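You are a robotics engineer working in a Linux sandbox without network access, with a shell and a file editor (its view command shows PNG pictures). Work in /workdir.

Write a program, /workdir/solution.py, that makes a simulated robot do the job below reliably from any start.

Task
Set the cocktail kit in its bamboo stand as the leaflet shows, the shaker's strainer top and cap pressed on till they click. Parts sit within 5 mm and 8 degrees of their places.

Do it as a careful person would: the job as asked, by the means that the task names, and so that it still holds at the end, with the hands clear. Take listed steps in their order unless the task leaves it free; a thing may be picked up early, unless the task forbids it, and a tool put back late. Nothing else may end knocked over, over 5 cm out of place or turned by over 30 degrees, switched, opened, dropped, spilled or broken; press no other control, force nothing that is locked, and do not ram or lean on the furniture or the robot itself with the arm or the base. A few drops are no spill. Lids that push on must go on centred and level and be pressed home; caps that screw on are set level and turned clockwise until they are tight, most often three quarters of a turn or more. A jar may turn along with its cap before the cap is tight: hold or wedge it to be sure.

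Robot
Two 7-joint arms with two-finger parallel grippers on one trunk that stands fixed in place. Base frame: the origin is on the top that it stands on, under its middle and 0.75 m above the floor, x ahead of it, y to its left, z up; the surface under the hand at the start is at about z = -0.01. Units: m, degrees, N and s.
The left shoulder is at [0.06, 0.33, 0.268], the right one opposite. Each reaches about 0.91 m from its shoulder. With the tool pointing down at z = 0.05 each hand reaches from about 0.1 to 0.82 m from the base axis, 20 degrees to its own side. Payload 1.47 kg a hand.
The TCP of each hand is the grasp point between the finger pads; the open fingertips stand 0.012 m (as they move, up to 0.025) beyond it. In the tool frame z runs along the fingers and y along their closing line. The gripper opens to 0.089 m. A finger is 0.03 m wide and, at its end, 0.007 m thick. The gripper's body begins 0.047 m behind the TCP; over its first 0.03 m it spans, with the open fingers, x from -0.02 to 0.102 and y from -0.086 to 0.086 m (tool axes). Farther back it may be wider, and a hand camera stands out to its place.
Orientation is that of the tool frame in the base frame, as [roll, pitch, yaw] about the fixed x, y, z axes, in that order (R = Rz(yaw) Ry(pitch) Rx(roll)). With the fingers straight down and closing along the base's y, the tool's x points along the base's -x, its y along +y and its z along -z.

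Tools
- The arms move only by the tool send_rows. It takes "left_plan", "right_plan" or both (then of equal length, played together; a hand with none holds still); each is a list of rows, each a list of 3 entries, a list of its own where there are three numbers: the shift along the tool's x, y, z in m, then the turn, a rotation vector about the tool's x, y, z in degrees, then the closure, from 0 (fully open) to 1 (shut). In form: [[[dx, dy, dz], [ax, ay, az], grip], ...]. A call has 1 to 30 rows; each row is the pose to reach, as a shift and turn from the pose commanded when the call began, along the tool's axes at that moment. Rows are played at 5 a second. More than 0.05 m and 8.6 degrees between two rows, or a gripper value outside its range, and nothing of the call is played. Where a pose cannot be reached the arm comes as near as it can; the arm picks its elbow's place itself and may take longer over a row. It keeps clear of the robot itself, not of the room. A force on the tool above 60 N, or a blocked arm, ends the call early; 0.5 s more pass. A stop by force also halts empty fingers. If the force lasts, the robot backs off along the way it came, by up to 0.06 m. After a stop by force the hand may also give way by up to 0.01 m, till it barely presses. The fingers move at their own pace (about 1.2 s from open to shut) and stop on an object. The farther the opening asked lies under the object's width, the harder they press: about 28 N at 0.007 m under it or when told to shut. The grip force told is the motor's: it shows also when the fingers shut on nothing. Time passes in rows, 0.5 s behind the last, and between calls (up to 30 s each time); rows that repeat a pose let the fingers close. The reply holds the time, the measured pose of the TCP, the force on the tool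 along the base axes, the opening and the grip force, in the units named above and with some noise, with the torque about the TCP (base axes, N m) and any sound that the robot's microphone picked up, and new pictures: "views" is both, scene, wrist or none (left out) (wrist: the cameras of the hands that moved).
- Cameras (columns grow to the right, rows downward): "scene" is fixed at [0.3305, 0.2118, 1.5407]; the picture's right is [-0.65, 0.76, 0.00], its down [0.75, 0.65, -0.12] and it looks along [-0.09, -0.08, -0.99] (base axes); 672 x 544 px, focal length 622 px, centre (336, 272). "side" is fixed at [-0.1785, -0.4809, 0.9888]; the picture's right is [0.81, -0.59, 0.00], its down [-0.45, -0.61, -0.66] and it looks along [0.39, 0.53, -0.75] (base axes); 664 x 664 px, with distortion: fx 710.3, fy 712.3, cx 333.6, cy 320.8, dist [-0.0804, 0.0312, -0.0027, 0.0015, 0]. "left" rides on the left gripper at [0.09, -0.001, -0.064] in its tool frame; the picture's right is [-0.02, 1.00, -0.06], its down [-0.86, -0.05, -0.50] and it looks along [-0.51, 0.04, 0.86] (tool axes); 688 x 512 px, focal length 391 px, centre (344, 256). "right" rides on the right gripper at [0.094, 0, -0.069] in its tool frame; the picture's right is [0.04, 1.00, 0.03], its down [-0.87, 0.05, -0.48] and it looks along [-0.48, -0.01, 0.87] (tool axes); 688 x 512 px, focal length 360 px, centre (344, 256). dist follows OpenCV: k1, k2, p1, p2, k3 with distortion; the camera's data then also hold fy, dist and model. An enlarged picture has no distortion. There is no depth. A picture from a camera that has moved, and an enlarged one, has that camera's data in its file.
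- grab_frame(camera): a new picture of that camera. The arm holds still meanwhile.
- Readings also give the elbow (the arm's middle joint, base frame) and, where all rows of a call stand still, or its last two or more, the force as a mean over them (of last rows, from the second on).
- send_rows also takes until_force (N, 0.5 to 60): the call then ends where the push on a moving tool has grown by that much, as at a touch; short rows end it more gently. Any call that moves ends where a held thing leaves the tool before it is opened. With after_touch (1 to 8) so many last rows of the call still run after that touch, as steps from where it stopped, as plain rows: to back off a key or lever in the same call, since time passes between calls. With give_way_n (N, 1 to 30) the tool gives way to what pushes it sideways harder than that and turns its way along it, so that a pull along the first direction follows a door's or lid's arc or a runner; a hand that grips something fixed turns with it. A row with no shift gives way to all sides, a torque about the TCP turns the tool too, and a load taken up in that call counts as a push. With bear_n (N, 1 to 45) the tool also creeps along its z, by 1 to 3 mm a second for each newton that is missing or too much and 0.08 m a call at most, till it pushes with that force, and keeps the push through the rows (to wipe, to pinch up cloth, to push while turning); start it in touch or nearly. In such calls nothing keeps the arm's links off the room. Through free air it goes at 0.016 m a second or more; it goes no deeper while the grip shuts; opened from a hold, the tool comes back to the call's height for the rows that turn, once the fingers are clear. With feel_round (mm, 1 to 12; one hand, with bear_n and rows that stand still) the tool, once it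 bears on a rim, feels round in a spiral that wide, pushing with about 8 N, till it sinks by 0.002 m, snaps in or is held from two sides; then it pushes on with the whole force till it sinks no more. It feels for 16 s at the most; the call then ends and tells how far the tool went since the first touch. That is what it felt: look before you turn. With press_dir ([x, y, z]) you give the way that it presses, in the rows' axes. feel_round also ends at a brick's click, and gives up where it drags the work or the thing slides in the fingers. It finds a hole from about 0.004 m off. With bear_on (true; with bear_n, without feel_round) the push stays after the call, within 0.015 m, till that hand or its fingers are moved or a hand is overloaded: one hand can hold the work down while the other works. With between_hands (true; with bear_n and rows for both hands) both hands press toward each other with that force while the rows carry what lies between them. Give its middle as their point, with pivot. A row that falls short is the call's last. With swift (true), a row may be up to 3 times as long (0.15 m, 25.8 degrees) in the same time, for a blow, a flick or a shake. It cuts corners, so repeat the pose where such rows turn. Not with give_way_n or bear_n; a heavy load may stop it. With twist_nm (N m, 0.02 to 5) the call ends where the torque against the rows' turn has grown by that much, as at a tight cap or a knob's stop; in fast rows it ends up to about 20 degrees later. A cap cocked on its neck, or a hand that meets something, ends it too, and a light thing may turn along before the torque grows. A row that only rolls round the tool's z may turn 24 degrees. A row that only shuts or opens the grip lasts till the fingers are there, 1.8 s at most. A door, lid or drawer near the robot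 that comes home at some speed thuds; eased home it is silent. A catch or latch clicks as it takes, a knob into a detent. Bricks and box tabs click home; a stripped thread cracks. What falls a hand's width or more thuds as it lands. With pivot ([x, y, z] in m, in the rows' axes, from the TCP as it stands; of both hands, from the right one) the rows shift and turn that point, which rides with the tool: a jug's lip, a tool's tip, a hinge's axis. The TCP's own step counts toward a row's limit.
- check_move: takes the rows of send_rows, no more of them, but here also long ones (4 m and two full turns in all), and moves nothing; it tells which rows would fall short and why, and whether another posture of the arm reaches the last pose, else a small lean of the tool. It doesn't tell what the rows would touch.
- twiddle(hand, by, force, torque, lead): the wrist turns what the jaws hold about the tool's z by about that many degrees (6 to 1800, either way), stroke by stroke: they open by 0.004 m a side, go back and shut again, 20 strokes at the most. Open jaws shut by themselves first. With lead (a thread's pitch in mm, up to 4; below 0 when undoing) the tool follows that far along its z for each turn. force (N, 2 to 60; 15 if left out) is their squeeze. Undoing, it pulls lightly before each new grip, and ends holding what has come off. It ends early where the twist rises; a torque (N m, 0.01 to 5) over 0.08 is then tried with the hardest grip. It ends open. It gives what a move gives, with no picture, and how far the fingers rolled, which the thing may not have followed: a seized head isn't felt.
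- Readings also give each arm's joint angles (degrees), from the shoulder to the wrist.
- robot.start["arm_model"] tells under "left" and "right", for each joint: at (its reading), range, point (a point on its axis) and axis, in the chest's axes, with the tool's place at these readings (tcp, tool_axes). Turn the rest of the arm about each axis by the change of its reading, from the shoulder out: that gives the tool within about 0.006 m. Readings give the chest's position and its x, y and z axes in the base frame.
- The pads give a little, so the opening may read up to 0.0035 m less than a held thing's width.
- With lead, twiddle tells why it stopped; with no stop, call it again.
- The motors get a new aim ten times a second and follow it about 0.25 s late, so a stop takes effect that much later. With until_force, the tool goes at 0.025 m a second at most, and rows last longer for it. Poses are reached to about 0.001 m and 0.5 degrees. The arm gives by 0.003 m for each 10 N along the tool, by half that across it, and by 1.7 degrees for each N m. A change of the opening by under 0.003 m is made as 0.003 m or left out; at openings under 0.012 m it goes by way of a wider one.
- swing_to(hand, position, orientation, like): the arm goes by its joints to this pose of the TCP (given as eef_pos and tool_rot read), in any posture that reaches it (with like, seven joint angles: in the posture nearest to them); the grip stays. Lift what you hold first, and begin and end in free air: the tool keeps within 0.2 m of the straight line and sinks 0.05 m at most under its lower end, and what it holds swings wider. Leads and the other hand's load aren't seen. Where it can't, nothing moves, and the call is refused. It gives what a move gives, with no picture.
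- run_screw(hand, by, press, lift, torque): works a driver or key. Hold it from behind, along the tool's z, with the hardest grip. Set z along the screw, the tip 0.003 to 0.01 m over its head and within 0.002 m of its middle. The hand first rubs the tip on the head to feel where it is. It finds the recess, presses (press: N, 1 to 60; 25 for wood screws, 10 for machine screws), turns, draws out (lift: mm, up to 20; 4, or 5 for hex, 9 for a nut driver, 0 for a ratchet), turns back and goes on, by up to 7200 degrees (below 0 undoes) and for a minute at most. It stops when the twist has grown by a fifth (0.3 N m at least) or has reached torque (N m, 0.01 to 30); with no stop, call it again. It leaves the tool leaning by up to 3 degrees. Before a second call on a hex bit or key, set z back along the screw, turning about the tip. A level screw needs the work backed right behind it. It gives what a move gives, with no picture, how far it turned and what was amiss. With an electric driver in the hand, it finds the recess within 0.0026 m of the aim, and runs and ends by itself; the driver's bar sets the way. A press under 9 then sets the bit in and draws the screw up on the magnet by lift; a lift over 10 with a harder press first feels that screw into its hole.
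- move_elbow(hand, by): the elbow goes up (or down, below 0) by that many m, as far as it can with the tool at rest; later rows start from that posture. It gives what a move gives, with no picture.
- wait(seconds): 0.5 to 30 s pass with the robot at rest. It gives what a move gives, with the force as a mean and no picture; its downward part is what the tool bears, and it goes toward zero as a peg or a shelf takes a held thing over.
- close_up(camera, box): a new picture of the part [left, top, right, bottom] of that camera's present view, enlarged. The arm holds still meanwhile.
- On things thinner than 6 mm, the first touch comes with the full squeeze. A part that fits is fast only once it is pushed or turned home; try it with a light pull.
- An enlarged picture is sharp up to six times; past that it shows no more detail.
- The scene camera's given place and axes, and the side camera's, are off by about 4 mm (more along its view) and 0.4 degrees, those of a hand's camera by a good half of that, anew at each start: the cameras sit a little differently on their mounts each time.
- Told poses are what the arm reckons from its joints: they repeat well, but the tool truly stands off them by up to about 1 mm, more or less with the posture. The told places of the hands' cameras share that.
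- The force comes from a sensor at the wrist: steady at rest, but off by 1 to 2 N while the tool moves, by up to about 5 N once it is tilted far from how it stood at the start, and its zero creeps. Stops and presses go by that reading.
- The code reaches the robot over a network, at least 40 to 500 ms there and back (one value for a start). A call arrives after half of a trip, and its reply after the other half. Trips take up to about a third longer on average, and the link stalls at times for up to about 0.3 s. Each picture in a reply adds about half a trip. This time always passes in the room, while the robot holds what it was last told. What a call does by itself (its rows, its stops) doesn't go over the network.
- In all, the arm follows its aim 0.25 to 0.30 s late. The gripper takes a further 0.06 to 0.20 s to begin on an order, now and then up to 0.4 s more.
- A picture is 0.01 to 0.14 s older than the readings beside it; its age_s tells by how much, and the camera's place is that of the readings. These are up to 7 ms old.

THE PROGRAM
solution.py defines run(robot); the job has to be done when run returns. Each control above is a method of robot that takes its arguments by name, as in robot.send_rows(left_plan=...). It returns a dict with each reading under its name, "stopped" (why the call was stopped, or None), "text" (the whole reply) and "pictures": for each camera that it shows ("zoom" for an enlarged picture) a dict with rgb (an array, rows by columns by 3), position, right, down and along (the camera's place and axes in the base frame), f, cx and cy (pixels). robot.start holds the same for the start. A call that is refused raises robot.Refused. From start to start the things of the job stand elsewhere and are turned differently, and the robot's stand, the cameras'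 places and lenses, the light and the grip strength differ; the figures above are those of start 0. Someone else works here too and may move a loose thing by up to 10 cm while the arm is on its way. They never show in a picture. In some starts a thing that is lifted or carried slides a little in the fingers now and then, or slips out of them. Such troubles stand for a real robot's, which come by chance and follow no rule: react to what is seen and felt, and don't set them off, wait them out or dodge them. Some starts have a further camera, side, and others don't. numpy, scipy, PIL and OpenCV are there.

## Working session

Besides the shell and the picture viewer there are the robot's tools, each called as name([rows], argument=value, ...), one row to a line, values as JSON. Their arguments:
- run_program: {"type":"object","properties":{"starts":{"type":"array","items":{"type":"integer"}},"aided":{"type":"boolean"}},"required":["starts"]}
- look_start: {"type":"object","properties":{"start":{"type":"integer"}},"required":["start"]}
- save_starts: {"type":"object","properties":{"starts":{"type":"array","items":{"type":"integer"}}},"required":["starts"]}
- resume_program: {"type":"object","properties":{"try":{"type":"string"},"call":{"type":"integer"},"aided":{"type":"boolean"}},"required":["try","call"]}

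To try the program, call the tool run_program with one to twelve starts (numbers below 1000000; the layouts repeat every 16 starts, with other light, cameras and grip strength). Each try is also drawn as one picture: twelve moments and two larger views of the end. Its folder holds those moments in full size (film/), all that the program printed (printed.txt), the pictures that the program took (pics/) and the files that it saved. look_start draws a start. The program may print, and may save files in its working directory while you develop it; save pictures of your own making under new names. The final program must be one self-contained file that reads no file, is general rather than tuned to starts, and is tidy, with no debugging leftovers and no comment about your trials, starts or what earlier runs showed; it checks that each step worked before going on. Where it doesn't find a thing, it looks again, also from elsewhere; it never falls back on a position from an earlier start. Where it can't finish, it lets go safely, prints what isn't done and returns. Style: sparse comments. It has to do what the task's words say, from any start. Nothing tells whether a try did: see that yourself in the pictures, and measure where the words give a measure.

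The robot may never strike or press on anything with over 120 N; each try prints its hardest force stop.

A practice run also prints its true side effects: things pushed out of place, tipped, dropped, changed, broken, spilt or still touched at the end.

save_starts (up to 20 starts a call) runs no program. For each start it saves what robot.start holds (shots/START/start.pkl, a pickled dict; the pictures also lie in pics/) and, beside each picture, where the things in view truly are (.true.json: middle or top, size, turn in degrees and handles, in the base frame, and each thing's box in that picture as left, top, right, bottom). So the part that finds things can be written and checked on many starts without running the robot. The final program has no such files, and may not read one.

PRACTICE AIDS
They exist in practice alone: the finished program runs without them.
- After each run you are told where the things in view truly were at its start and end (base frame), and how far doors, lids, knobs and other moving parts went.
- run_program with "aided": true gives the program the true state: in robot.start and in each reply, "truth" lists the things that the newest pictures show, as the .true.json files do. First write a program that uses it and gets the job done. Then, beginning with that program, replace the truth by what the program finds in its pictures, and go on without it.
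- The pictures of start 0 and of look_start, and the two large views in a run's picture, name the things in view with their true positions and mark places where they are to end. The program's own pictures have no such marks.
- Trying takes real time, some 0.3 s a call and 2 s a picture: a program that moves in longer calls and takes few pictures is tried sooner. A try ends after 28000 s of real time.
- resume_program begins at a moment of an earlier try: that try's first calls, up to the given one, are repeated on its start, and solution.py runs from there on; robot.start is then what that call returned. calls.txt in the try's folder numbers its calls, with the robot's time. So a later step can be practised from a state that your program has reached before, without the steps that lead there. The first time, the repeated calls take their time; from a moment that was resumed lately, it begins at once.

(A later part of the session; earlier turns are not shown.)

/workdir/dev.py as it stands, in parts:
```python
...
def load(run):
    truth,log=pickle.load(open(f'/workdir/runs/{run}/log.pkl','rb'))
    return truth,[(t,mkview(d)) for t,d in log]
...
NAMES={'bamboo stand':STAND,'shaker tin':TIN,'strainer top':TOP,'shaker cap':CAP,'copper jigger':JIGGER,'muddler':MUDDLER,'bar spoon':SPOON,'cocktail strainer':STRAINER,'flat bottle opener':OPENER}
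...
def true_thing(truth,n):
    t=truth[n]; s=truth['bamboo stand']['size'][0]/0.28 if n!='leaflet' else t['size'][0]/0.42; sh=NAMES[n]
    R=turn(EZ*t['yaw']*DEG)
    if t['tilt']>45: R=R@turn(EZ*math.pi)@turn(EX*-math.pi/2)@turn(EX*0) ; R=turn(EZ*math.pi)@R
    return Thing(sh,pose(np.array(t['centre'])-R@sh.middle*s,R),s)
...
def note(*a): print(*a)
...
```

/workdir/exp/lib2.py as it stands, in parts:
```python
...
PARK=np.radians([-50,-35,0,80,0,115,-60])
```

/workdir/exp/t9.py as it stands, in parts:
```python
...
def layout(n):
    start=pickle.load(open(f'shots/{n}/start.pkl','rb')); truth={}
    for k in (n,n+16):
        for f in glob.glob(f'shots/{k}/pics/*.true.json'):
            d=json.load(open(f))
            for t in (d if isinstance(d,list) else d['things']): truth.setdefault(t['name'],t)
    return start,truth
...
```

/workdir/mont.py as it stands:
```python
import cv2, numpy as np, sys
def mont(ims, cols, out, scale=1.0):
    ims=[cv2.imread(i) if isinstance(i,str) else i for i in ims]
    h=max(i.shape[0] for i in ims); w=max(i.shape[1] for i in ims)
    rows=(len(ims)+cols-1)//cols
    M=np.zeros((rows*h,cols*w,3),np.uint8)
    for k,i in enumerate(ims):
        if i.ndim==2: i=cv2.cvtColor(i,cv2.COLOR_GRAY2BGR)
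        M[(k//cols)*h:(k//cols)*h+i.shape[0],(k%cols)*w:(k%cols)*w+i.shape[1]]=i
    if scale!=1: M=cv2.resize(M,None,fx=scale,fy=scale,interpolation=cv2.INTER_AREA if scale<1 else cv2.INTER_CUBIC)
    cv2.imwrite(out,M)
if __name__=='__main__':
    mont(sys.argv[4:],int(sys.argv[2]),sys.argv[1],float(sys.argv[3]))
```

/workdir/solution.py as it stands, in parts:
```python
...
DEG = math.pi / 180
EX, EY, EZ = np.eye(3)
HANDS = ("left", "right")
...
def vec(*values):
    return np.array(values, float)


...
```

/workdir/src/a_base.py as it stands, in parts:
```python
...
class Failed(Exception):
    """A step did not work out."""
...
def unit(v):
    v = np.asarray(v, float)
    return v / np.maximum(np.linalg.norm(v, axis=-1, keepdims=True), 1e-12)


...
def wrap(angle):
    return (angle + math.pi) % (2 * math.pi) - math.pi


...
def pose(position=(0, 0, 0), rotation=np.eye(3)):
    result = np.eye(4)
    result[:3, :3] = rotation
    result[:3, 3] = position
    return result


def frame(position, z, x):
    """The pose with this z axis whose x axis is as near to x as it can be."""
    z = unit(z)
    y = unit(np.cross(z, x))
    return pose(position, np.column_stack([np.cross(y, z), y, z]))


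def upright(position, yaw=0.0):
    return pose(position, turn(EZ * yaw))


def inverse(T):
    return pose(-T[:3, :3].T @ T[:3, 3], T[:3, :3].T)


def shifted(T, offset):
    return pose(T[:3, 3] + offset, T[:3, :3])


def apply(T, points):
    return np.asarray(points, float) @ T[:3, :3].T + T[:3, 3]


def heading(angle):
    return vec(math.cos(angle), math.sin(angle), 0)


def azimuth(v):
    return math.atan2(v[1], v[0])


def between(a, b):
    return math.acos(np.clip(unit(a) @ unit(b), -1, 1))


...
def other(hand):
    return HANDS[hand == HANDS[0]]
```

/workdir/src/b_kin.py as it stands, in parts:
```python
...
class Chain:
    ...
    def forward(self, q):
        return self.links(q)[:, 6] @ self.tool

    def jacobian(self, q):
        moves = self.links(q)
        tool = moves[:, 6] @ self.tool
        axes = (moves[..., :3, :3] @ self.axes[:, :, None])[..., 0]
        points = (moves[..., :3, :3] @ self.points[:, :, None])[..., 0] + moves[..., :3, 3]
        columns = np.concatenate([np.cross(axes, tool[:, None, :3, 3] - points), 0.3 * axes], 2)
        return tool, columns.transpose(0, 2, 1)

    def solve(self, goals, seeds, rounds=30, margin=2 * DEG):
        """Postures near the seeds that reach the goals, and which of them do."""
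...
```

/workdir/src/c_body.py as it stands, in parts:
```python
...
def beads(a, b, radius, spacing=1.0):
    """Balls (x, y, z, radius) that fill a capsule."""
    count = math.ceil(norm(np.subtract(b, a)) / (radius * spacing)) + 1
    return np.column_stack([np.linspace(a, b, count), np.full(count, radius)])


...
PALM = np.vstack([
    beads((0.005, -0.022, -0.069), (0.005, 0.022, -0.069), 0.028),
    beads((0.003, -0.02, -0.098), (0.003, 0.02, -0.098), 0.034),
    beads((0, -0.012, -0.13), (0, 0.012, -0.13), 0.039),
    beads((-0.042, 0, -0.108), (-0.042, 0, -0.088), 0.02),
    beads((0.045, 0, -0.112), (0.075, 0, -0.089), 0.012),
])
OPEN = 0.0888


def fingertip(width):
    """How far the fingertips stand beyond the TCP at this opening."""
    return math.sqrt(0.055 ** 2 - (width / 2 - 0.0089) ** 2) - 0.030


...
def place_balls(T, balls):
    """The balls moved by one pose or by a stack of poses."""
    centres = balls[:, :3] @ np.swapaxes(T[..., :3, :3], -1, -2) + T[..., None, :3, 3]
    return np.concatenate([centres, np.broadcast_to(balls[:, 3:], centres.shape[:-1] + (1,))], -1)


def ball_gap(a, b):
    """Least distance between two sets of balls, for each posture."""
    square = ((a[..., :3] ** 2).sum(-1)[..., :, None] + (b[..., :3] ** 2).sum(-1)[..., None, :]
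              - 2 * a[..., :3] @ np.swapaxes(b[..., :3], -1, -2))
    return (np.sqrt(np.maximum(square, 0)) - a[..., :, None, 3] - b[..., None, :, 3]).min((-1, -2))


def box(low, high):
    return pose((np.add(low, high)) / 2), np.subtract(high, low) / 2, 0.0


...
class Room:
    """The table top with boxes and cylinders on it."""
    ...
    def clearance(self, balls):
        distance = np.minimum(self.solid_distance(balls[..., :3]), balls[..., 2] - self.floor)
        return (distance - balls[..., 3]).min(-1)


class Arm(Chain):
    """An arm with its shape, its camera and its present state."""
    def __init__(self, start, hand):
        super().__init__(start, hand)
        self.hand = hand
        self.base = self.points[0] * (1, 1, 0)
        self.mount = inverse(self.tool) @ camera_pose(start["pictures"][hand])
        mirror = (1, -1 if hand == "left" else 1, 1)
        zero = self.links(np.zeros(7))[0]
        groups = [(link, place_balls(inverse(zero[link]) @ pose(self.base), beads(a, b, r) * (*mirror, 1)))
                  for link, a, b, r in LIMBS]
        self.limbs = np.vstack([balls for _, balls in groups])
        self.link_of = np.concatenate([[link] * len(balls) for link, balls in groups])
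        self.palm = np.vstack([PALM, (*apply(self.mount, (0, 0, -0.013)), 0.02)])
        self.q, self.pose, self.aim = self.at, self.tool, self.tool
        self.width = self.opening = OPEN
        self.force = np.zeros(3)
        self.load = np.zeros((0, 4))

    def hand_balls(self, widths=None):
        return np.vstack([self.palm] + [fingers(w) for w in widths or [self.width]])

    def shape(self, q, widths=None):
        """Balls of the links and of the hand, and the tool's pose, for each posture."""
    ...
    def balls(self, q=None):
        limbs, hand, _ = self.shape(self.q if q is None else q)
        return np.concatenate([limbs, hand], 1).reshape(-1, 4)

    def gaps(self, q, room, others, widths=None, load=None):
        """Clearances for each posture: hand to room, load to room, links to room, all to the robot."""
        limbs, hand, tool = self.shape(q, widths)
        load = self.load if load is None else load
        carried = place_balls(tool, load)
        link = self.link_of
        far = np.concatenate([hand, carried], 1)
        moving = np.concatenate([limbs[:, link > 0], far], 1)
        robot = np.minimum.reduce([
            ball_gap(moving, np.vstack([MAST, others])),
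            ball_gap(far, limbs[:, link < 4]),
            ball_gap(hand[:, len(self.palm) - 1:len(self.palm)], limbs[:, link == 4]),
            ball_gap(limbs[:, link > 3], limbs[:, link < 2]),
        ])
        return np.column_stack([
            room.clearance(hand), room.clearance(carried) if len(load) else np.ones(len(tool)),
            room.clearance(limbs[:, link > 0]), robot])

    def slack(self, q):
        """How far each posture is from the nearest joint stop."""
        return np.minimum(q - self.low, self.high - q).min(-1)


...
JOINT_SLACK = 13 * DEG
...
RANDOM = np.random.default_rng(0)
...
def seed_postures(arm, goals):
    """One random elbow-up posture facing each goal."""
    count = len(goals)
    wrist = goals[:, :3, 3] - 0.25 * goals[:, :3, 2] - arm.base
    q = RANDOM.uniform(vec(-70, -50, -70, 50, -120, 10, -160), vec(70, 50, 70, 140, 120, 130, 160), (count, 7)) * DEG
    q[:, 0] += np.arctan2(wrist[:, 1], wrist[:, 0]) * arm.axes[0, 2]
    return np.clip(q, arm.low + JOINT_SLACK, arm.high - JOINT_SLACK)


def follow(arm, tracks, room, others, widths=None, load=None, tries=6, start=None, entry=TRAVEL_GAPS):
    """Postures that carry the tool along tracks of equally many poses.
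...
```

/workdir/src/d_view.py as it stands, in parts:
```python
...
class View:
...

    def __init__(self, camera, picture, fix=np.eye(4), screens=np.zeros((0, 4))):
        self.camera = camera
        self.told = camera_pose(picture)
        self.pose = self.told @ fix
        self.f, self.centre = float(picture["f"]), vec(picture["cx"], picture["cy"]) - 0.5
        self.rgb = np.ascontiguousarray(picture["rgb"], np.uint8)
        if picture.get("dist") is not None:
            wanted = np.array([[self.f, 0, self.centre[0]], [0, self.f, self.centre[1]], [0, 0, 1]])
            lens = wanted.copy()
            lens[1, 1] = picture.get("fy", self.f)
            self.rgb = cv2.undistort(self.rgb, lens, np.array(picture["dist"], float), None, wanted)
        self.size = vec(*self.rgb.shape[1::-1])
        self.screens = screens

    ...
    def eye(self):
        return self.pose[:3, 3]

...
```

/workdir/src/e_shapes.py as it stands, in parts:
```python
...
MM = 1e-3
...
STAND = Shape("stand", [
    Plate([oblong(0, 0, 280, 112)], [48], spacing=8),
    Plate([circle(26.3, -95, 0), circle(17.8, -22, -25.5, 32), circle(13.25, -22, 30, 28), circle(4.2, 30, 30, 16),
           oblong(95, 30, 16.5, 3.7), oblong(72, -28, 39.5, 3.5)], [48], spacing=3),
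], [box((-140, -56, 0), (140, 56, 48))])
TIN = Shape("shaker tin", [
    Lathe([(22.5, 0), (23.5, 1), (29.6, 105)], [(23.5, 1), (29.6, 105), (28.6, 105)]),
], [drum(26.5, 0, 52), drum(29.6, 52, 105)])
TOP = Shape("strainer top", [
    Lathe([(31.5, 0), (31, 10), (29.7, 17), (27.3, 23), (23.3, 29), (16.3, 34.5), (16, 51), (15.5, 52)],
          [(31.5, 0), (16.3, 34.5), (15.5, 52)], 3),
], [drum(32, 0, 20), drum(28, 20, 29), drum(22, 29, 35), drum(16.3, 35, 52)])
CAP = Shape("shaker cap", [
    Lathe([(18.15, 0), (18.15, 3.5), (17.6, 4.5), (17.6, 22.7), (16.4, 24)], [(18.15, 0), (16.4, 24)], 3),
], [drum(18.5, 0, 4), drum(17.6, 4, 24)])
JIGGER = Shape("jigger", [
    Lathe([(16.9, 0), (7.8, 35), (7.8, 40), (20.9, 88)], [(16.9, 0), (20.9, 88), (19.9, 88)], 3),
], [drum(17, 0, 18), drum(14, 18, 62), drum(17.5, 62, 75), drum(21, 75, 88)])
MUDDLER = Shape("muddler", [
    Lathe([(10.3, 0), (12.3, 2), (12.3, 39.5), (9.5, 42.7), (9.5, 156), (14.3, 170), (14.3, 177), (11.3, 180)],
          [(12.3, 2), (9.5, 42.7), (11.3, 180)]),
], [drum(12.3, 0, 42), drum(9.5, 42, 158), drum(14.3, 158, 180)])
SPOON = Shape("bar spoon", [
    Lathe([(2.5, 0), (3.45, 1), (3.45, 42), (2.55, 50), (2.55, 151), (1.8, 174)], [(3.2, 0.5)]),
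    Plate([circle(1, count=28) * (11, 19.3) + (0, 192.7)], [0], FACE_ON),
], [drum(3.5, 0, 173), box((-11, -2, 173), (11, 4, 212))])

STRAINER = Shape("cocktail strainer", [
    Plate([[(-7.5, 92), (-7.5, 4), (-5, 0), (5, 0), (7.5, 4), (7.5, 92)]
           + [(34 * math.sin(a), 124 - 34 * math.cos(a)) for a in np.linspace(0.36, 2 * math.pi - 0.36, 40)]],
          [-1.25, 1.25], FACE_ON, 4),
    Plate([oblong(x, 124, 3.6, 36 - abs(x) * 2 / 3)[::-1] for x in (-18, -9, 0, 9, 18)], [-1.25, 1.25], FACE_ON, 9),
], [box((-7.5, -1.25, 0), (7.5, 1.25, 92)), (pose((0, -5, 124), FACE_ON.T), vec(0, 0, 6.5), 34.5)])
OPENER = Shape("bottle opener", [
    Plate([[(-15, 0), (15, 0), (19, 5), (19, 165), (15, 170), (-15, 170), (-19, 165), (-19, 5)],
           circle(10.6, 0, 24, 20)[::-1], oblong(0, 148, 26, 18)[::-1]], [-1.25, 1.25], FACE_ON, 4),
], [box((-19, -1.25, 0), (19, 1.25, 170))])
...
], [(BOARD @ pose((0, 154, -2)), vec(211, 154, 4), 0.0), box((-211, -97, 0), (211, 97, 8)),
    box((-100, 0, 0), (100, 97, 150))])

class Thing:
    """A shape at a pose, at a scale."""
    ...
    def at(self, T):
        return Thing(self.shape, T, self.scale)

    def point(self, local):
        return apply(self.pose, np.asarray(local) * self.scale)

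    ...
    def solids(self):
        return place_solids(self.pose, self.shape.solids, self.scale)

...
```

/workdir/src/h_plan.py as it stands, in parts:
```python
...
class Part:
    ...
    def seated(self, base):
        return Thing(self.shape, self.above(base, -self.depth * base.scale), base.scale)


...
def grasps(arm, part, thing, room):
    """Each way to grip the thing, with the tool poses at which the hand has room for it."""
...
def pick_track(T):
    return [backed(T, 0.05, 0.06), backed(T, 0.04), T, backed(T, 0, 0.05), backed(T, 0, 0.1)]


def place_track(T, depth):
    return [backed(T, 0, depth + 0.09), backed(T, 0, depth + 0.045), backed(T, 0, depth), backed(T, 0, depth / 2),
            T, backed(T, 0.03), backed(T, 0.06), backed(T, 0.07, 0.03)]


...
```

View /workdir/v/m.png

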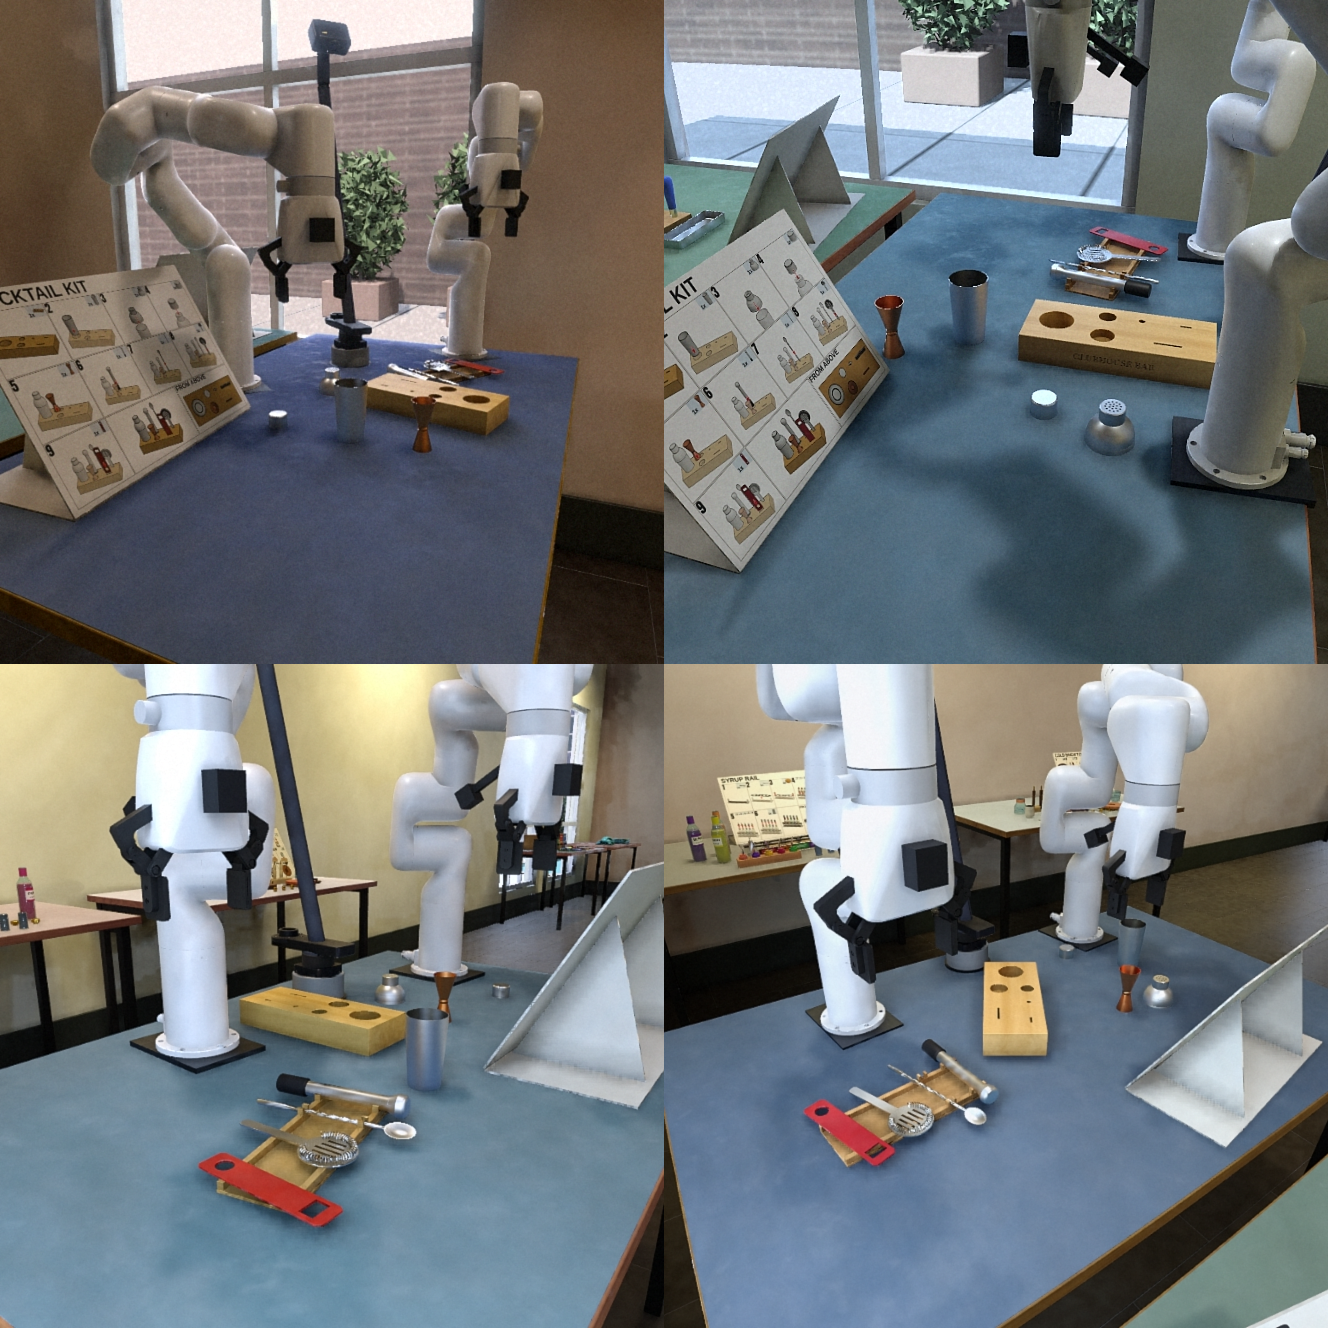

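```bash
cd /workdir && cat > exp/t11.py <<'E'
from dev import *
from exp.t9 import layout
def why(a,track,room,o,widths,load,N=300):
    track=np.array(track); seeds=seed_postures(a,np.repeat(track[:1],N,0))
    seeds[N//2:]=RANDOM.uniform(a.low,a.high,(N-N//2,7))
    q,ok=a.solve(track[0],seeds,60,JOINT_SLACK); q=q[ok]; idx=np.flatnonzero(ok)
    if not len(q): return 'no ik'
    G=a.gaps(q,room,o,widths,load); S=a.slack(q); alive=np.ones(len(q),bool); A=np.ones(len(q))
    for T in track[1:]:
        q,ok=a.solve(T,q,10); alive&=ok; G=np.minimum(G,a.gaps(q,room,o,widths,load)); S=np.minimum(S,a.slack(q)); A=np.minimum(A,np.linalg.svd(a.jacobian(q)[1],compute_uv=False)[:,-1])
    m=np.minimum(G[:,2:].min(1),(S-JOINT_SLACK)*0.3+0.02)-~alive
    i=m.argmax(); return 'n%d good%d/%d gaps %s slack %.0f agil %.3f q %s'%(len(q),((m>0.016)&(idx<N//2)).sum(),((m>0.016)&(idx>=N//2)).sum(),(G[i]*1e3).round(),S[i]/DEG,A[i],(q[i]/DEG).round())
for n,sh,mode,sel in ((3,OPENER,'pick',[(100,90),(100,45)]),(5,STRAINER,'place',[(72,45),(64,30)]),(8,STRAINER,'place',[(72,45)]),(13,STRAINER,'place',[(72,45)]),(12,CAP,'pick',[(18,0),(18,30)]),(9,CAP,'pick',[(18,0),(18,30)]),(6,TOP,'pick',[(46,0)])):
    start,truth=layout(n)
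    arms={h:Arm(start,h) for h in HANDS}
    for a in arms.values(): a.q=PARK
    if n==3: print([a.forward(PARK)[0][:3,3] for a in arms.values()])
    things={NAMES[k]:true_thing(truth,k) for k in truth if k in NAMES}
    floor=things[STAND].pose[2,3]
    room=lambda *w:Room(floor,[s for k,t in things.items() if k not in w for s in t.solids()])
    print('layout',n,sh.name,mode,things[sh].middle)
    for p in PARTS:
        goal=p.seated(things[p.base])
        if p.shape is sh:
            for g,poses in grasps(arms['right'],p,things[p.shape],room()):
                k=(int(g.point[2]*1e3/goal.scale+.5),int(between(g.pose[:3,2],-EZ)/DEG+.5))
                if k in sel:
                    for h,a in arms.items():
                        o=arms[other(h)].balls(PARK)
                        for T in poses[::4]:
                            print('  ',k,'+' if g.pose[2,0]<=1e-6 else '-',h,why(a,pick_track(T),room(),o,g.widths,np.zeros((0,4))) if mode=='pick' else why(a,place_track(goal.pose@g.pose,p.depth),room(sh),o,g.widths,g.load(goal)))
        things[p.shape]=goal
E
./py exp/t11.py | awk '{ if ($0 ~ /layout/ || NR<26 || $0 !~ /good0\/0/) print }'
```

```text
[array([0.2002, 0.4972, 0.6291]), array([ 0.2001, -0.4972,  0.6292])]
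layout 3 bottle opener pick [0.215 0.236 0.014]
   (100, 45) + left n24 good0/0 gaps [   3. 1000.   75.    8.] slack 9 agil 0.061 q [165. -10. -48. 172. 134. -60.  -8.]
   (100, 45) + right n176 good0/0 gaps [   3. 1000.   75.  -18.] slack 32 agil 0.063 q [100.  52.  -6.  71. 133. -61. -71.]
   (100, 45) - left n15 good0/0 gaps [  -1. 1000.   75.  -22.] slack 11 agil 0.041 q [ 55. -11.  59. 169. 144. -50. 156.]
   (100, 45) - right n211 good0/0 gaps [   3. 1000.   75.  -18.] slack 33 agil 0.063 q [101.  52.  -7.  71. 134. -61. 108.]
   (100, 90) + left n24 good0/1 gaps [   3. 1000.   75.   69.] slack 15 agil 0.057 q [112. -45. -51. 159. 140. -60. -73.]
   (100, 90) + right n180 good0/0 gaps [   3. 1000.   54.    2.] slack 11 agil 0.105 q [-89. -28. 162.  98.  10.  56.  57.]
   (100, 90) - left n27 good0/1 gaps [   3. 1000.   75.   53.] slack 18 agil 0.039 q [ 149.   36. -134.  158. -149.  -53.    2.]
   (100, 90) - right n145 good0/0 gaps [   3. 1000.   54.    2.] slack 10 agil 0.105 q [ -89.  -28.  162.   98.   10.   56. -123.]
layout 5 cocktail strainer place [ 0.257 -0.218  0.014]
   (72, 45) + left n27 good0/0 gaps [ 17. -25.  75. -16.] slack 4 agil 0.053 q [  47.  -53.  -43.  174. -163.  -40.  -90.]
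   (72, 45) + right n177 good0/0 gaps [ 17. -25. -26. -73.] slack 8 agil 0.047 q [ 61.  91. 124.  44. -95. 155.  28.]
   (72, 45) - left n8 good0/0 gaps [ 17. -25.  75. -17.] slack 4 agil 0.051 q [  45.  -51.  -43.  174. -162.  -41.   87.]
   (72, 45) - right n97 good0/0 gaps [ 17. -25. -30. -74.] slack 4 agil 0.047 q [-118.  -93.  -52.   45. -100.  157. -153.]
   (64, 30) + left n39 good0/0 gaps [ 15. -25.  74.  23.] slack 11 agil 0.045 q [  55.  -46.  -17.  164. -163.  -42.  -62.]
   (64, 30) + right n168 good0/0 gaps [ 15. -25.  -2. -57.] slack 5 agil 0.101 q [-134.  -97.  -54.   75.  -86.  147.   41.]
layout 8 cocktail strainer place [ 0.397 -0.454  0.011]
   (72, 45) + left n229 good0/0 gaps [ 13. -22.  75. -40.] slack 29 agil 0.055 q [ -29.   26.  114.  152. -116.   20.  -79.]
   (72, 45) + right n168 good0/0 gaps [ 13. -22.  61. -39.] slack 32 agil 0.056 q [  8. -23.  83. 135.  13.  94. -19.]
   (72, 45) - left n182 good0/0 gaps [ 14. -22.  75. -10.] slack 10 agil 0.022 q [  85.   -9.    1.  145. -141.    1.  142.]
   (72, 45) - right n122 good0/0 gaps [ 14. -22.   3. -10.] slack 19 agil 0.160 q [  16.   92.  104.  128.  -41.  127. -112.]
layout 13 cocktail strainer place [ 0.345 -0.418  0.016]
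   (72, 45) + left n170 good0/0 gaps [ 16. -24.  35. -22.] slack 25 agil 0.087 q [-138.  -75.  -91.   69.  -95.  136.  -28.]
   (72, 45) + right n56 good1/2 gaps [ 16. -24.  75.  28.] slack 13 agil 0.054 q [ 56. -47. -26. 166. 160. -15.  -3.]
layout 12 shaker cap pick [0.147 0.24  0.004]
   (18, 30) + left no ik
   (18, 30) + right no ik
   (18, 30) - left no ik
   (18, 30) - right no ik
layout 9 shaker cap pick [0.09  0.229 0.008]
   (18, 30) + left n61 good0/3 gaps [   2. 1000.   75.   21.] slack 13 agil 0.091 q [-156.  -49.  -76.  160.  139.  -79. -142.]
   (18, 30) + left n196 good1/1 gaps [   2. 1000.   75.   30.] slack 13 agil 0.098 q [127. -98. -69. 164. -42. 113.  77.]
   (18, 30) + left no ik
   (18, 30) - left n54 good0/1 gaps [   2. 1000.   75.   21.] slack 13 agil 0.091 q [-156.  -49.  -76.  160.  139.  -79.   38.]
   (18, 30) - left no ik
layout 6 strainer top pick [0.112 0.204 0.016]
   (46, 0) + left n13 good0/1 gaps [   3. 1000.   75.   16.] slack 13 agil 0.059 q [-156.   37. -154.  160. -161.  -56.  -70.]
   (46, 0) + left n22 good0/2 gaps [   3. 1000.   75.   32.] slack 14 agil 0.059 q [-157.   38. -153.  160. -160.  -56.   18.]
   (46, 0) + left n18 good0/1 gaps [   3. 1000.   75.   32.] slack 13 agil 0.059 q [111. -37. -26. 160. 161. -56. -95.]
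```

```bash
cd /workdir && python3 - <<'E'
s=open('src/c_body.py').read()
s=s.replace('''    def gaps(self, q, room''','''    def bulk(self, q=None, load=None):
        """Balls of the arm and its load, over all the postures."""
        carried = place_balls(self.forward(self.q if q is None else q), self.load if load is None else load)
        return np.vstack([self.balls(q), carried.reshape(-1, 4)])

    def gaps(self, q, room''')
s=s.replace('''        self.palm = np.vstack([PALM''','''        self.column = self.limbs[self.link_of == 0]
        self.palm = np.vstack([PALM''')
s=s.replace('''    """One random elbow-up posture facing each goal."""''','''    """One random posture for each goal, most of them elbow-up and facing it."""''')
s=s.replace('''    return np.clip(q, arm.low + JOINT_SLACK, arm.high - JOINT_SLACK)


def follow''','''    flipped = RANDOM.uniform(size=count) < 0.2
    q[flipped, 4:6] = wrap(q[flipped, 4:6] * (1, -1) + (math.pi, 0))
    return np.clip(q, arm.low + JOINT_SLACK, arm.high - JOINT_SLACK)


def follow''')
s=s.replace('self.load = np.zeros((0, 4))','self.load = NO_BALLS').replace('OPEN = 0.0888\n','OPEN = 0.0888\nNO_BALLS = np.zeros((0, 4))\n')
open('src/c_body.py','w').write(s)
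s=open('src/d_view.py').read()
s=s.replace('screens=np.zeros((0, 4))','screens=NO_BALLS')
open('src/d_view.py','w').write(s)
s=open('src/e_shapes.py').read()
s=s.replace('''    box((-100, 0, 0), (100, 97, 150))])''','''    box((-130, -20, 0), (130, 80, 120)), box((-130, 15, 0), (130, 55, 200))])''')
open('src/e_shapes.py','w').write(s)
E
cat > src/h_plan.py <<'E'


# ------------------------------------------------------- grasps and places

class Grip:
    """Where the pads may close on a part: heights along it, its width there and a price.

    sides are the directions that the hand may come from; reach is how far short of the point the pads lie.
    """

    def __init__(self, heights, width, cost=0.0, sides=None, offset=0.0, reach=0.0):
        self.points = [vec(0, offset, height) * MM for height in heights]
        self.width, self.cost, self.sides, self.reach = width * MM, cost, sides, reach * MM


class Part:
    """Where a part goes and how it may be gripped, in mm at scale 1.

    mouth is the middle of the opening that takes it, on its base; depth is how far it sinks from there;
    turns is the number of turns about its axis that look alike.
    """

    def __init__(self, shape, base, mouth, depth, turns, grips):
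        self.shape, self.base, self.name = shape, base, shape.name
        self.mouth, self.depth, self.turns, self.grips = vec(*mouth) * MM, depth * MM, turns, grips

    def above(self, base, height):
        """The part's pose at this height over the mouth."""
        return base.pose @ pose(self.mouth * base.scale + EZ * height)

    def seated(self, base):
        return Thing(self.shape, self.above(base, -self.depth * base.scale), base.scale)


ROUND = 16
BY_EDGES, BY_FACES = (-EY, EY), (EX, -EX)
PARTS = (
    Part(TIN, STAND, (-95, 0, 48), 36, ROUND, [Grip([105], 59.2), Grip([70], 57, 1.5)]),
    Part(TOP, TIN, (0, 0, 105), 9, ROUND, [Grip([46], 32.6), Grip([8], 63, 1.5)]),
    Part(CAP, TOP, (0, 0, 52), 16, ROUND, [Grip([18], 35.2)]),
    Part(JIGGER, STAND, (-22, -25.5, 48), 14, ROUND, [Grip([88], 41.8)]),
    Part(MUDDLER, STAND, (-22, 30, 48), 36, ROUND, [Grip([105, 95, 85, 140], 19)]),
    Part(SPOON, STAND, (30, 30, 48), 36, 1, [Grip([126, 118, 110, 102, 94, 145], 5.2)]),
    Part(STRAINER, STAND, (95, 30, 48), 36, 1,
         [Grip([74, 69, 64, 59], 15, 0, BY_EDGES), Grip([124], 12.5, 0, BY_FACES, -5, 26)]),
    Part(OPENER, STAND, (72, -28, 48), 36, 2,
         [Grip([100, 90, 80, 70, 148], 38, 0, BY_EDGES), Grip([150], 2.5, 0, BY_FACES)]),
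)
SPARE = 0.018
PARKS = np.radians([(a, b, 0, c, 0, c - b, -60) for a, b, c in
                    ((-50, -35, 80), (0, -40, 75), (65, -30, 85), (-150, -15, 95))])
ENTRY_GAPS = vec(0.015, 0.012, 0.03, 0.02)


class Grasp:
    """A tool pose in a part's own frame."""

    def __init__(self, grip, k, scale, side, slant, flip, corner=0.0, edge=0.0):
        self.point, self.width = grip.points[k] * scale, grip.width * scale
        z = -math.cos(slant) * EZ - math.sin(slant) * side
        x = flip * (math.cos(slant) * side - math.sin(slant) * EZ)
        on_pad = vec(0.015 * corner * edge, 0, fingertip(self.width) - 0.018 * (1 - edge) + grip.reach * scale)
        self.pose = frame(self.point, z, x) @ pose(-on_pad)
        self.cost = grip.cost + 0.06 * k + 3 * edge ** 4
        self.opening = min(self.width + SPARE, OPEN)
        self.widths = [self.width + 0.006, self.opening]

    def load(self, thing):
        """Balls round the thing, in the tool's frame."""
        balls = []
        for P, half, radius in thing.at(inverse(self.pose)).solids():
            girth = math.hypot(*half[:2]) + radius
            end = EZ * max(half[2] - 0.4 * girth, 0)
            balls.append(place_balls(P, beads(-end, end, 1.1 * girth, 1 if girth > 0.01 else 3)))
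        return np.vstack(balls)


class Way:
    """Postures that take an arm to a pose and away, with a posture for the other arm to wait in."""

    def __init__(self, cost, arm, grasp, T, postures, park):
        self.cost, self.arm, self.grasp, self.pose, self.postures, self.park = cost, arm, grasp, T, postures, park


def spins(T, count):
    return np.array([T @ upright((0, 0, 0), 2 * math.pi * k / count) for k in range(count)])


def hand_clear(arm, poses, room, widths, need=0.002):
    return room.clearance(place_balls(poses, arm.hand_balls(widths))) > need


def grasps_at_rest(arm, part, thing, room):
    """Each way to grip the thing where it lies, with the tool poses at which the hand has room."""
    up = thing.pose[2, :3]
    standing = abs(up[2]) > 0.9
    stances = spins(thing.pose, part.turns if standing else 1)
    found = []
    for grip, slant, flip in itertools.product(part.grips, np.arange(0, 181, 15) * DEG, (1, -1)):
        if standing:
            sides = grip.sides or [heading(a) for a in np.arange(0, 2 * math.pi / part.turns, 45 * DEG)]
        else:
            sides = [side for side in grip.sides or [heading(azimuth(up))] if side @ up > 0.3]
        for side, k in itertools.product(sides, range(len(grip.points))):
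            x, _, z = up @ Grasp(grip, k, thing.scale, side, slant, flip).pose[:3, :3]
            if z > 0.05 or flip < 0 and math.sin(slant) < 0.1:
                continue
            corner = 0.0 if standing else np.clip(-1.7 * x, -1, 1)
            options = [Grasp(grip, k, thing.scale, side, slant, flip, corner, edge) for edge in np.arange(0, 0.8, 0.06)]
            poses = np.array([stances @ grasp.pose for grasp in options])
            clear = hand_clear(arm, poses, room, options[0].widths)
            if clear.any():
                i = clear.any(1).argmax()
                options[i].cost += 1.5 * slant if standing else abs(slant - 45 * DEG) + 0.8 * (flip < 0)
                found.append((options[i], poses[i, clear[i]]))
    return sorted(found, key=lambda each: each[0].cost)


def grasps_in_air(arm, part, scale):
    """The ways to take a part over from the other hand."""
    room = Room(-1, Thing(part.shape, np.eye(4), scale).solids())
    found = []
    for grip, slant, flip in itertools.product(part.grips, np.arange(0, 61, 15) * DEG, (1, -1)):
        k = int(np.argmax([point[2] for point in grip.points]))
        for side in grip.sides or [heading(a) for a in np.arange(8) * 45 * DEG]:
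            grasp = Grasp(grip, k, scale, side, slant, flip)
            grasp.cost += slant
            if (flip > 0 or slant) and hand_clear(arm, grasp.pose, room, [grasp.width + 0.003], 0.001):
                found.append(grasp)
    return sorted(found, key=lambda grasp: grasp.cost)


def backed(T, distance, rise=0.0):
    return shifted(T, EZ * rise - T[:3, 2] * distance)


def pick_track(T):
    return [backed(T, 0.05, 0.06), backed(T, 0.04), T, backed(T, 0, 0.05), backed(T, 0, 0.1)]


def place_track(T, depth):
    return [backed(T, 0, depth + 0.08), backed(T, 0, depth + 0.04), backed(T, 0, depth), backed(T, 0, depth / 2),
            T, backed(T, 0.03), backed(T, 0.055), backed(T, 0.06, 0.04)]


class Planner:
    """Finds arms, grasps and postures for a part."""

    def __init__(self, arms):
        self.arms = arms

    def park_for(self, arm, postures, load=NO_BALLS):
        """A posture in which the other arm is clear of these postures."""
        mate, bulk = self.arms[other(arm.hand)], arm.bulk(postures, load)
        return next((park for park in PARKS if ball_gap(mate.balls(park)[len(mate.column):], bulk) > 0.03), None)

    def best_way(self, arm, grasp, poses, tracks, room, load):
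        tracks = np.array(tracks)
        free = np.flatnonzero(hand_clear(arm, tracks, room, grasp.widths).all(1))
        if not len(free):
            return None
        ways = follow(arm, tracks[free], room, self.arms[other(arm.hand)].column, grasp.widths, load,
                      tries=max(5, 30 // len(free)), entry=ENTRY_GAPS)
        tight = 0.6 * ~hand_clear(arm, tracks[free], room, grasp.widths, 0.009 if len(load) else 0).all(1)
        for cost, i, postures in sorted(ways, key=lambda way: way[0] + tight[way[1]])[:12]:
            park = self.park_for(arm, postures, load)
            if park is not None:
                return Way(cost + tight[i], arm, grasp, poses[free[i]], postures, park)
        return None

    def pick(self, arm, grasp, poses, room):
        return self.best_way(arm, grasp, poses, [pick_track(T) for T in poses], room, NO_BALLS)

    def place(self, arm, grasp, part, goal, room):
        poses = spins(goal.pose, part.turns) @ grasp.pose
        tracks = [place_track(T, part.depth * goal.scale) for T in poses]
        return self.best_way(arm, grasp, poses, tracks, room, grasp.load(goal))

    def handover(self, giver, given, taken, thing, room):
        """Ways for both arms to one pose of the thing in mid-air, or None."""
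        taker = self.arms[other(giver.hand)]
        hands = [place_balls(np.array([backed(grasp.pose, d) for d in (0, 0.02, 0.04)]), arm.hand_balls(grasp.widths))
                 for arm, grasp in ((giver, given), (taker, taken))]
        if ball_gap(hands[0].reshape(-1, 4), hands[1].reshape(-1, 4)) < 0.012:
            return None
        spots = RANDOM.uniform((0.25, -0.12, 0.22), (0.55, 0.12, 0.48), (1500, 3))
        meets = np.array([pose(spot - R @ taken.point, R)
                          for spot, R in zip(spots, Rotation.random(len(spots), RANDOM).as_matrix())])
        ease = sum((meets @ grasp.pose)[:, :3, 2] @ unit(vec(0.3, 0, -0.15) - arm.base)
                   for arm, grasp in ((giver, given), (taker, taken)))
        meets = meets[np.argsort(-ease)[:80]]
        gives = follow(giver, [[backed(T, d) for d in (0, 0.04, 0.08, 0.12)] for T in meets @ given.pose],
                       room, taker.column, given.widths, given.load(thing), tries=3)
        takes = follow(taker, [[backed(T, d) for d in (0.12, 0.08, 0.04, 0)] for T in meets @ taken.pose],
                       room, giver.column, taken.widths, NO_BALLS, tries=3)
        pairs = sorted(((a[0] + b[0], a[1], a[2], b[2]) for a in gives for b in takes if a[1] == b[1]),
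                       key=lambda pair: pair[0])
        for cost, i, giving, taking in pairs[:20]:
            park = self.park_for(giver, giving, given.load(thing))
            apart = min(ball_gap(giver.shape(giving)[0], taker.balls(taking[-1])).min(),
                        ball_gap(taker.shape(taking)[0], giver.balls(giving[0])).min())
            if park is not None and apart > 0.04:
                return (Way(cost / 2, giver, given, meets[i] @ given.pose, giving, park),
                        Way(cost / 2, taker, taken, meets[i] @ taken.pose, taking, None))
        return None

    def takeovers(self, arm, part, goal, room):
        """Ways for this arm to place the part after taking it over, the best first."""
        ways = []
        for grasp in grasps_in_air(arm, part, goal.scale):
            if len(ways) < 14:
                ways += filter(None, [self.place(arm, grasp, part, goal, room)])
        return sorted(ways, key=lambda way: way.cost + way.grasp.cost)

    def transfer(self, part, thing, goal, room_with, room_without):
        """The best way to pick the thing up, and the other hand's grasp if it has to take it over."""
        picks, direct = [], []
        for grasp, poses in grasps_at_rest(self.arms["right"], part, thing, room_with):
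            if direct and grasp.cost + 1.3 > min(direct)[0]:
                break
            for arm in self.arms.values():
                pick = self.pick(arm, grasp, poses, room_with)
                place = pick and self.place(arm, grasp, part, goal, room_without)
                picks += filter(None, [pick])
                if place:
                    direct.append((grasp.cost + pick.cost + place.cost, len(picks) - 1))
        best, index = min(direct, default=(math.inf, None))
        note("direct", best)  #DEV
        if best > HANDOVER_COST + 2:
            picks_by_cost = sorted(picks, key=lambda way: way.cost + way.grasp.cost)
            pairs = [(pick.cost + pick.grasp.cost + place.cost + place.grasp.cost, pick, place)
                     for hand, arm in self.arms.items() for place in self.takeovers(arm, part, goal, room_without)
                     for pick in picks_by_cost if pick.arm is not arm]
            for cost, pick, place in sorted(pairs, key=lambda pair: pair[0]):
                if cost + HANDOVER_COST < best and self.handover(pick.arm, pick.grasp, place.grasp, thing, room_without):
                    note("handover", cost)  #DEV
                    return pick, place.grasp
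        if index is None:
            raise Failed(f"found no way to take the {part.name} to its place")
        return picks[index], None


HANDOVER_COST = 1.8
E
cat > exp/t9.py <<'E'
from dev import *
import dev
def layout(n):
    start=pickle.load(open(f'shots/{n}/start.pkl','rb')); truth={}
    for k in (n,n+16):
        for f in glob.glob(f'shots/{k}/pics/*.true.json'):
            d=json.load(open(f))
            for t in (d if isinstance(d,list) else d['things']): truth.setdefault(t['name'],t)
    return start,truth
def gd(g,s):
    c=apply(inverse(g.pose),g.point)
    return 'h%d w%d a%d%s pad(%d,%d)'%(g.point[2]*1e3/s+.5,g.width*1e3,between(g.pose[:3,2],-EZ)/DEG+.5,'+' if g.pose[2,0]<=1e-6 else '-',c[0]*1e3,(fingertip(g.width)-c[2])*1e3)
if __name__=='__main__':
  N=[]; dev.note=lambda *a:N.append('%s %.1f'%a)
  for n in map(int,sys.argv[1:]):
    start,truth=layout(n)
    arms={h:Arm(start,h) for h in HANDS}
    for a in arms.values(): a.q=PARKS[0]
    things={NAMES[k]:true_thing(truth,k) for k in truth if k in NAMES}
    floor=things[STAND].pose[2,3]
    room=lambda *w:Room(floor,[s for k,t in things.items() if k not in w for s in t.solids()])
    print('layout',n); P=Planner(arms); line_=''
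    for p in PARTS:
        goal=p.seated(things[p.base]); t=time.time(); N.clear()
        try:
            w,tk=P.transfer(p,things[p.shape],goal,room(),room(p.shape))
            if float(N[0].split()[1])>2.9: print('  %-18s %.1fs'%(p.name,time.time()-t),N,w.arm.hand,gd(w.grasp,goal.scale),'-> '+gd(tk,goal.scale) if tk else '')
        except Failed as e: print('  FAILED',e,time.time()-t)
        things[p.shape]=goal
E
./py exp/t9.py 0 1 2 3 4 5 6 7 > v/a.txt & ./py exp/t9.py 8 9 10 11 12 13 14 15 > v/b.txt; wait; cat v/a.txt v/b.txt
```

```text
layout 0
  cocktail strainer  0.7s ['direct 3.2'] right h69 w14 a45+ pad(-9,7) 
layout 1
  bar spoon          1.5s ['direct 3.1'] right h110 w5 a30+ pad(-9,6) 
  cocktail strainer  2.9s ['direct 3.9'] right h69 w15 a45+ pad(-9,7) 
  bottle opener      2.7s ['direct 3.7'] right h80 w38 a30+ pad(-8,8) 
layout 2
  bar spoon          1.9s ['direct 3.4'] right h102 w4 a45+ pad(-9,6) 
  bottle opener      2.6s ['direct 3.0'] right h80 w35 a60+ pad(-7,7) 
layout 3
  FAILED found no way to take the bar spoon to its place 2.279928684234619
  bottle opener      3.3s ['direct 3.5'] right h70 w36 a45+ pad(-8,7) 
layout 4
layout 5
  FAILED found no way to take the cocktail strainer to its place 1.3571653366088867
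  bottle opener      5.6s ['direct 4.7'] right h80 w39 a30+ pad(-8,8) 
layout 6
layout 7
  cocktail strainer  2.5s ['direct 5.1'] right h59 w14 a30+ pad(-10,5) 
  bottle opener      4.8s ['direct 4.1', 'handover 2.3'] right h90 w35 a60+ pad(-7,7) -> h148 w35 a0+ pad(0,18)
layout 8
  muddler            2.9s ['direct 3.9'] right h105 w17 a30+ pad(-3,13) 
  bar spoon          1.5s ['direct 3.9'] right h118 w4 a45+ pad(-9,6) 
  FAILED found no way to take the cocktail strainer to its place 0.5572671890258789
  bottle opener      5.3s ['direct inf', 'handover 2.4'] right h70 w35 a60+ pad(-7,7) -> h150 w2 a0+ pad(0,17)
layout 9
  shaker cap         1.1s ['direct 3.8'] right h18 w34 a15+ pad(0,12) 
layout 10
layout 11
  cocktail strainer  1.6s ['direct 3.5'] right h69 w15 a45+ pad(-9,7) 
  bottle opener      2.2s ['direct 3.1'] right h80 w39 a30+ pad(-8,8) 
layout 12
  shaker cap         1.0s ['direct 4.0'] right h18 w33 a15+ pad(0,12) 
  bottle opener      2.5s ['direct 3.7'] left h100 w36 a45+ pad(-8,8) 
layout 13
  bar spoon          1.5s ['direct 4.8'] right h110 w5 a30+ pad(-9,6) 
  FAILED found no way to take the cocktail strainer to its place 0.8615288734436035
  bottle opener      4.5s ['direct 4.6', 'handover 2.2'] right h90 w38 a60+ pad(-6,8) -> h148 w38 a0+ pad(0,18)
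layout 14
  bar spoon          1.9s ['direct 3.4'] right h94 w5 a30+ pad(-9,6) 
  cocktail strainer  2.5s ['direct 3.6'] right h64 w16 a45+ pad(-8,8) 
  bottle opener      6.1s ['direct 4.0'] right h70 w40 a60+ pad(-6,8) 
layout 15
```

```bash
cd /workdir && sed -i 's/room, \[grasp.width + 0.003\], 0.001)/room, grasp.widths, 0.001)/; s/def hand_clear(arm, poses, room, widths, need=0.002)/def hand_clear(arm, poses, room, widths, need=0.0015)/' src/h_plan.py && sed -i 's/\[drum(3.5, 0, 173), box/[drum(3.5, 0, 50), drum(2.6, 50, 173), box/' src/e_shapes.py && (./py exp/t9.py 1 2 3 5 > v/a.txt & ./py exp/t9.py 8 13 14 > v/b.txt; wait; cat v/a.txt v/b.txt)
```

```text
layout 1
  bar spoon          4.5s ['direct 3.3'] right h118 w5 a30+ pad(-10,5) 
  cocktail strainer  4.6s ['direct 3.8'] right h69 w15 a45+ pad(-9,7) 
  bottle opener      3.1s ['direct 3.5'] right h80 w38 a30+ pad(-7,9) 
layout 2
  cocktail strainer  2.1s ['direct 3.0'] right h69 w13 a45- pad(9,7) 
layout 3
  bottle opener      3.8s ['direct 3.5'] right h70 w36 a45+ pad(-8,7) 
layout 5
  cocktail strainer  3.0s ['direct inf', 'handover 2.5'] left h74 w15 a90+ pad(0,9) -> h124 w12 a0+ pad(0,-9)
  bottle opener      6.0s ['direct 4.2'] right h90 w39 a30+ pad(-7,9) 
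layout 8
  muddler            3.0s ['direct 3.7'] right h105 w17 a45+ pad(-3,13) 
  bar spoon          3.6s ['direct 3.5'] right h118 w4 a45+ pad(-8,8) 
  cocktail strainer  2.0s ['direct inf', 'handover 5.0'] right h74 w14 a60+ pad(-9,5) -> h124 w11 a30- pad(0,-6)
  bottle opener      5.8s ['direct inf', 'handover 2.2'] right h70 w35 a60+ pad(-6,8) -> h150 w2 a0+ pad(0,17)
layout 13
  bar spoon          5.4s ['direct 5.0'] right h118 w5 a30+ pad(-10,5) 
  cocktail strainer  2.3s ['direct inf', 'handover 2.7'] right h69 w15 a60+ pad(-9,5) -> h124 w12 a0+ pad(0,-8)
  bottle opener      5.5s ['direct 4.3', 'handover 2.2'] right h100 w38 a75+ pad(-3,8) -> h150 w2 a0+ pad(0,17)
layout 14
  bar spoon          5.2s ['direct 3.1'] right h118 w5 a45+ pad(-6,10) 
  cocktail strainer  2.9s ['direct 3.4'] right h69 w16 a45+ pad(-8,8) 
  bottle opener      4.4s ['direct 3.4'] right h70 w40 a45+ pad(-7,9) 
```

```bash
cd /workdir && df -h . | tail -1 && ls runs/005_start2 && ls runs/005_start2/pics | head -20 && du -sh runs/005_start2/* && head -12 runs/005_start2/calls.txt | cut -c1-250 && ./py -c "
import pickle; s=pickle.load(open('shots/0/start.pkl','rb')); print(s.keys()); print(s['text'][:1500])"; grep -m3 -A22 "reply\|text" runs/002_start5/printed.txt | head -50
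```

```text
/dev/vda        252G  2.0G   80G   3% /
cal.pkl
calls.txt
film
film.png
log.pkl
pics
printed.txt
solution.py
000_left.json
000_left.png
000_right.json
000_right.png
000_scene.json
000_scene.png
000_side.json
000_side.png
005_scene.json
005_scene.png
006_right.json
006_right.png
007_left.json
007_left.png
008_side.json
008_side.png
009_zoom.json
009_zoom.png
010_zoom.json
010_zoom.png
4.0K	runs/005_start2/cal.pkl
4.0K	runs/005_start2/calls.txt
2.9M	runs/005_start2/film
1.4M	runs/005_start2/film.png
69M	runs/005_start2/log.pkl
30M	runs/005_start2/pics
8.0K	runs/005_start2/printed.txt
28K	runs/005_start2/solution.py
1 2.8 s swing_to
2 5.2 s swing_to
3 7.6 s swing_to
4 7.7 s grab_frame
5 7.8 s grab_frame
6 7.8 s grab_frame
7 7.9 s grab_frame
8 8.0 s close_up
9 8.1 s close_up
10 8.2 s close_up
11 8.2 s close_up
12 8.3 s close_up
dict_keys(['stopped', 'text', 'clock', 'left_eef_pos', 'left_tool_rot', 'left_ft_force', 'left_torque', 'left_width', 'left_gripper_force', 'left_joint angles', 'left_elbow', 'right_eef_pos', 'right_tool_rot', 'right_ft_force', 'right_torque', 'right_width', 'right_gripper_force', 'right_joint angles', 'right_elbow', 'chest position', 'chest axes', 'pictures', 'arm_model'])
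clock: 0.0
left_eef_pos: [0.3692, 0.1298, 0.3157]
left_tool_rot: [-180.0, 0.0, -180.0]
left_ft_force: [0.0, 0.0, 0.0]
left_torque: [0.0, 0.0, 0.0]
left_width: 0.0888
left_gripper_force: 0.0
left_joint angles: [43.6, -21.8, -8.9, 123.8, -3.4, 77.8, -143.9]
left_elbow: [0.0219, 0.3782, 0.5589]
right_eef_pos: [0.404, -0.2254, 0.3075]
right_tool_rot: [-180.0, 0.0, -180.0]
right_ft_force: [0.0, 0.0, 0.0]
right_torque: [0.0, 0.0, 0.0]
right_width: 0.0888
right_gripper_force: 0.1
right_joint angles: [64.5, -30.9, -37.3, 125.8, -18.4, 80.1, -145.4]
right_elbow: [0.0391, -0.4471, 0.5408]
chest position: [-0.0001, -0.0001, 0.2679]
chest axes: [[1.0, -0.0001, 0.0], [0.0001, 1.0, 0.0], [0.0, 0.0, 1.0]]
```

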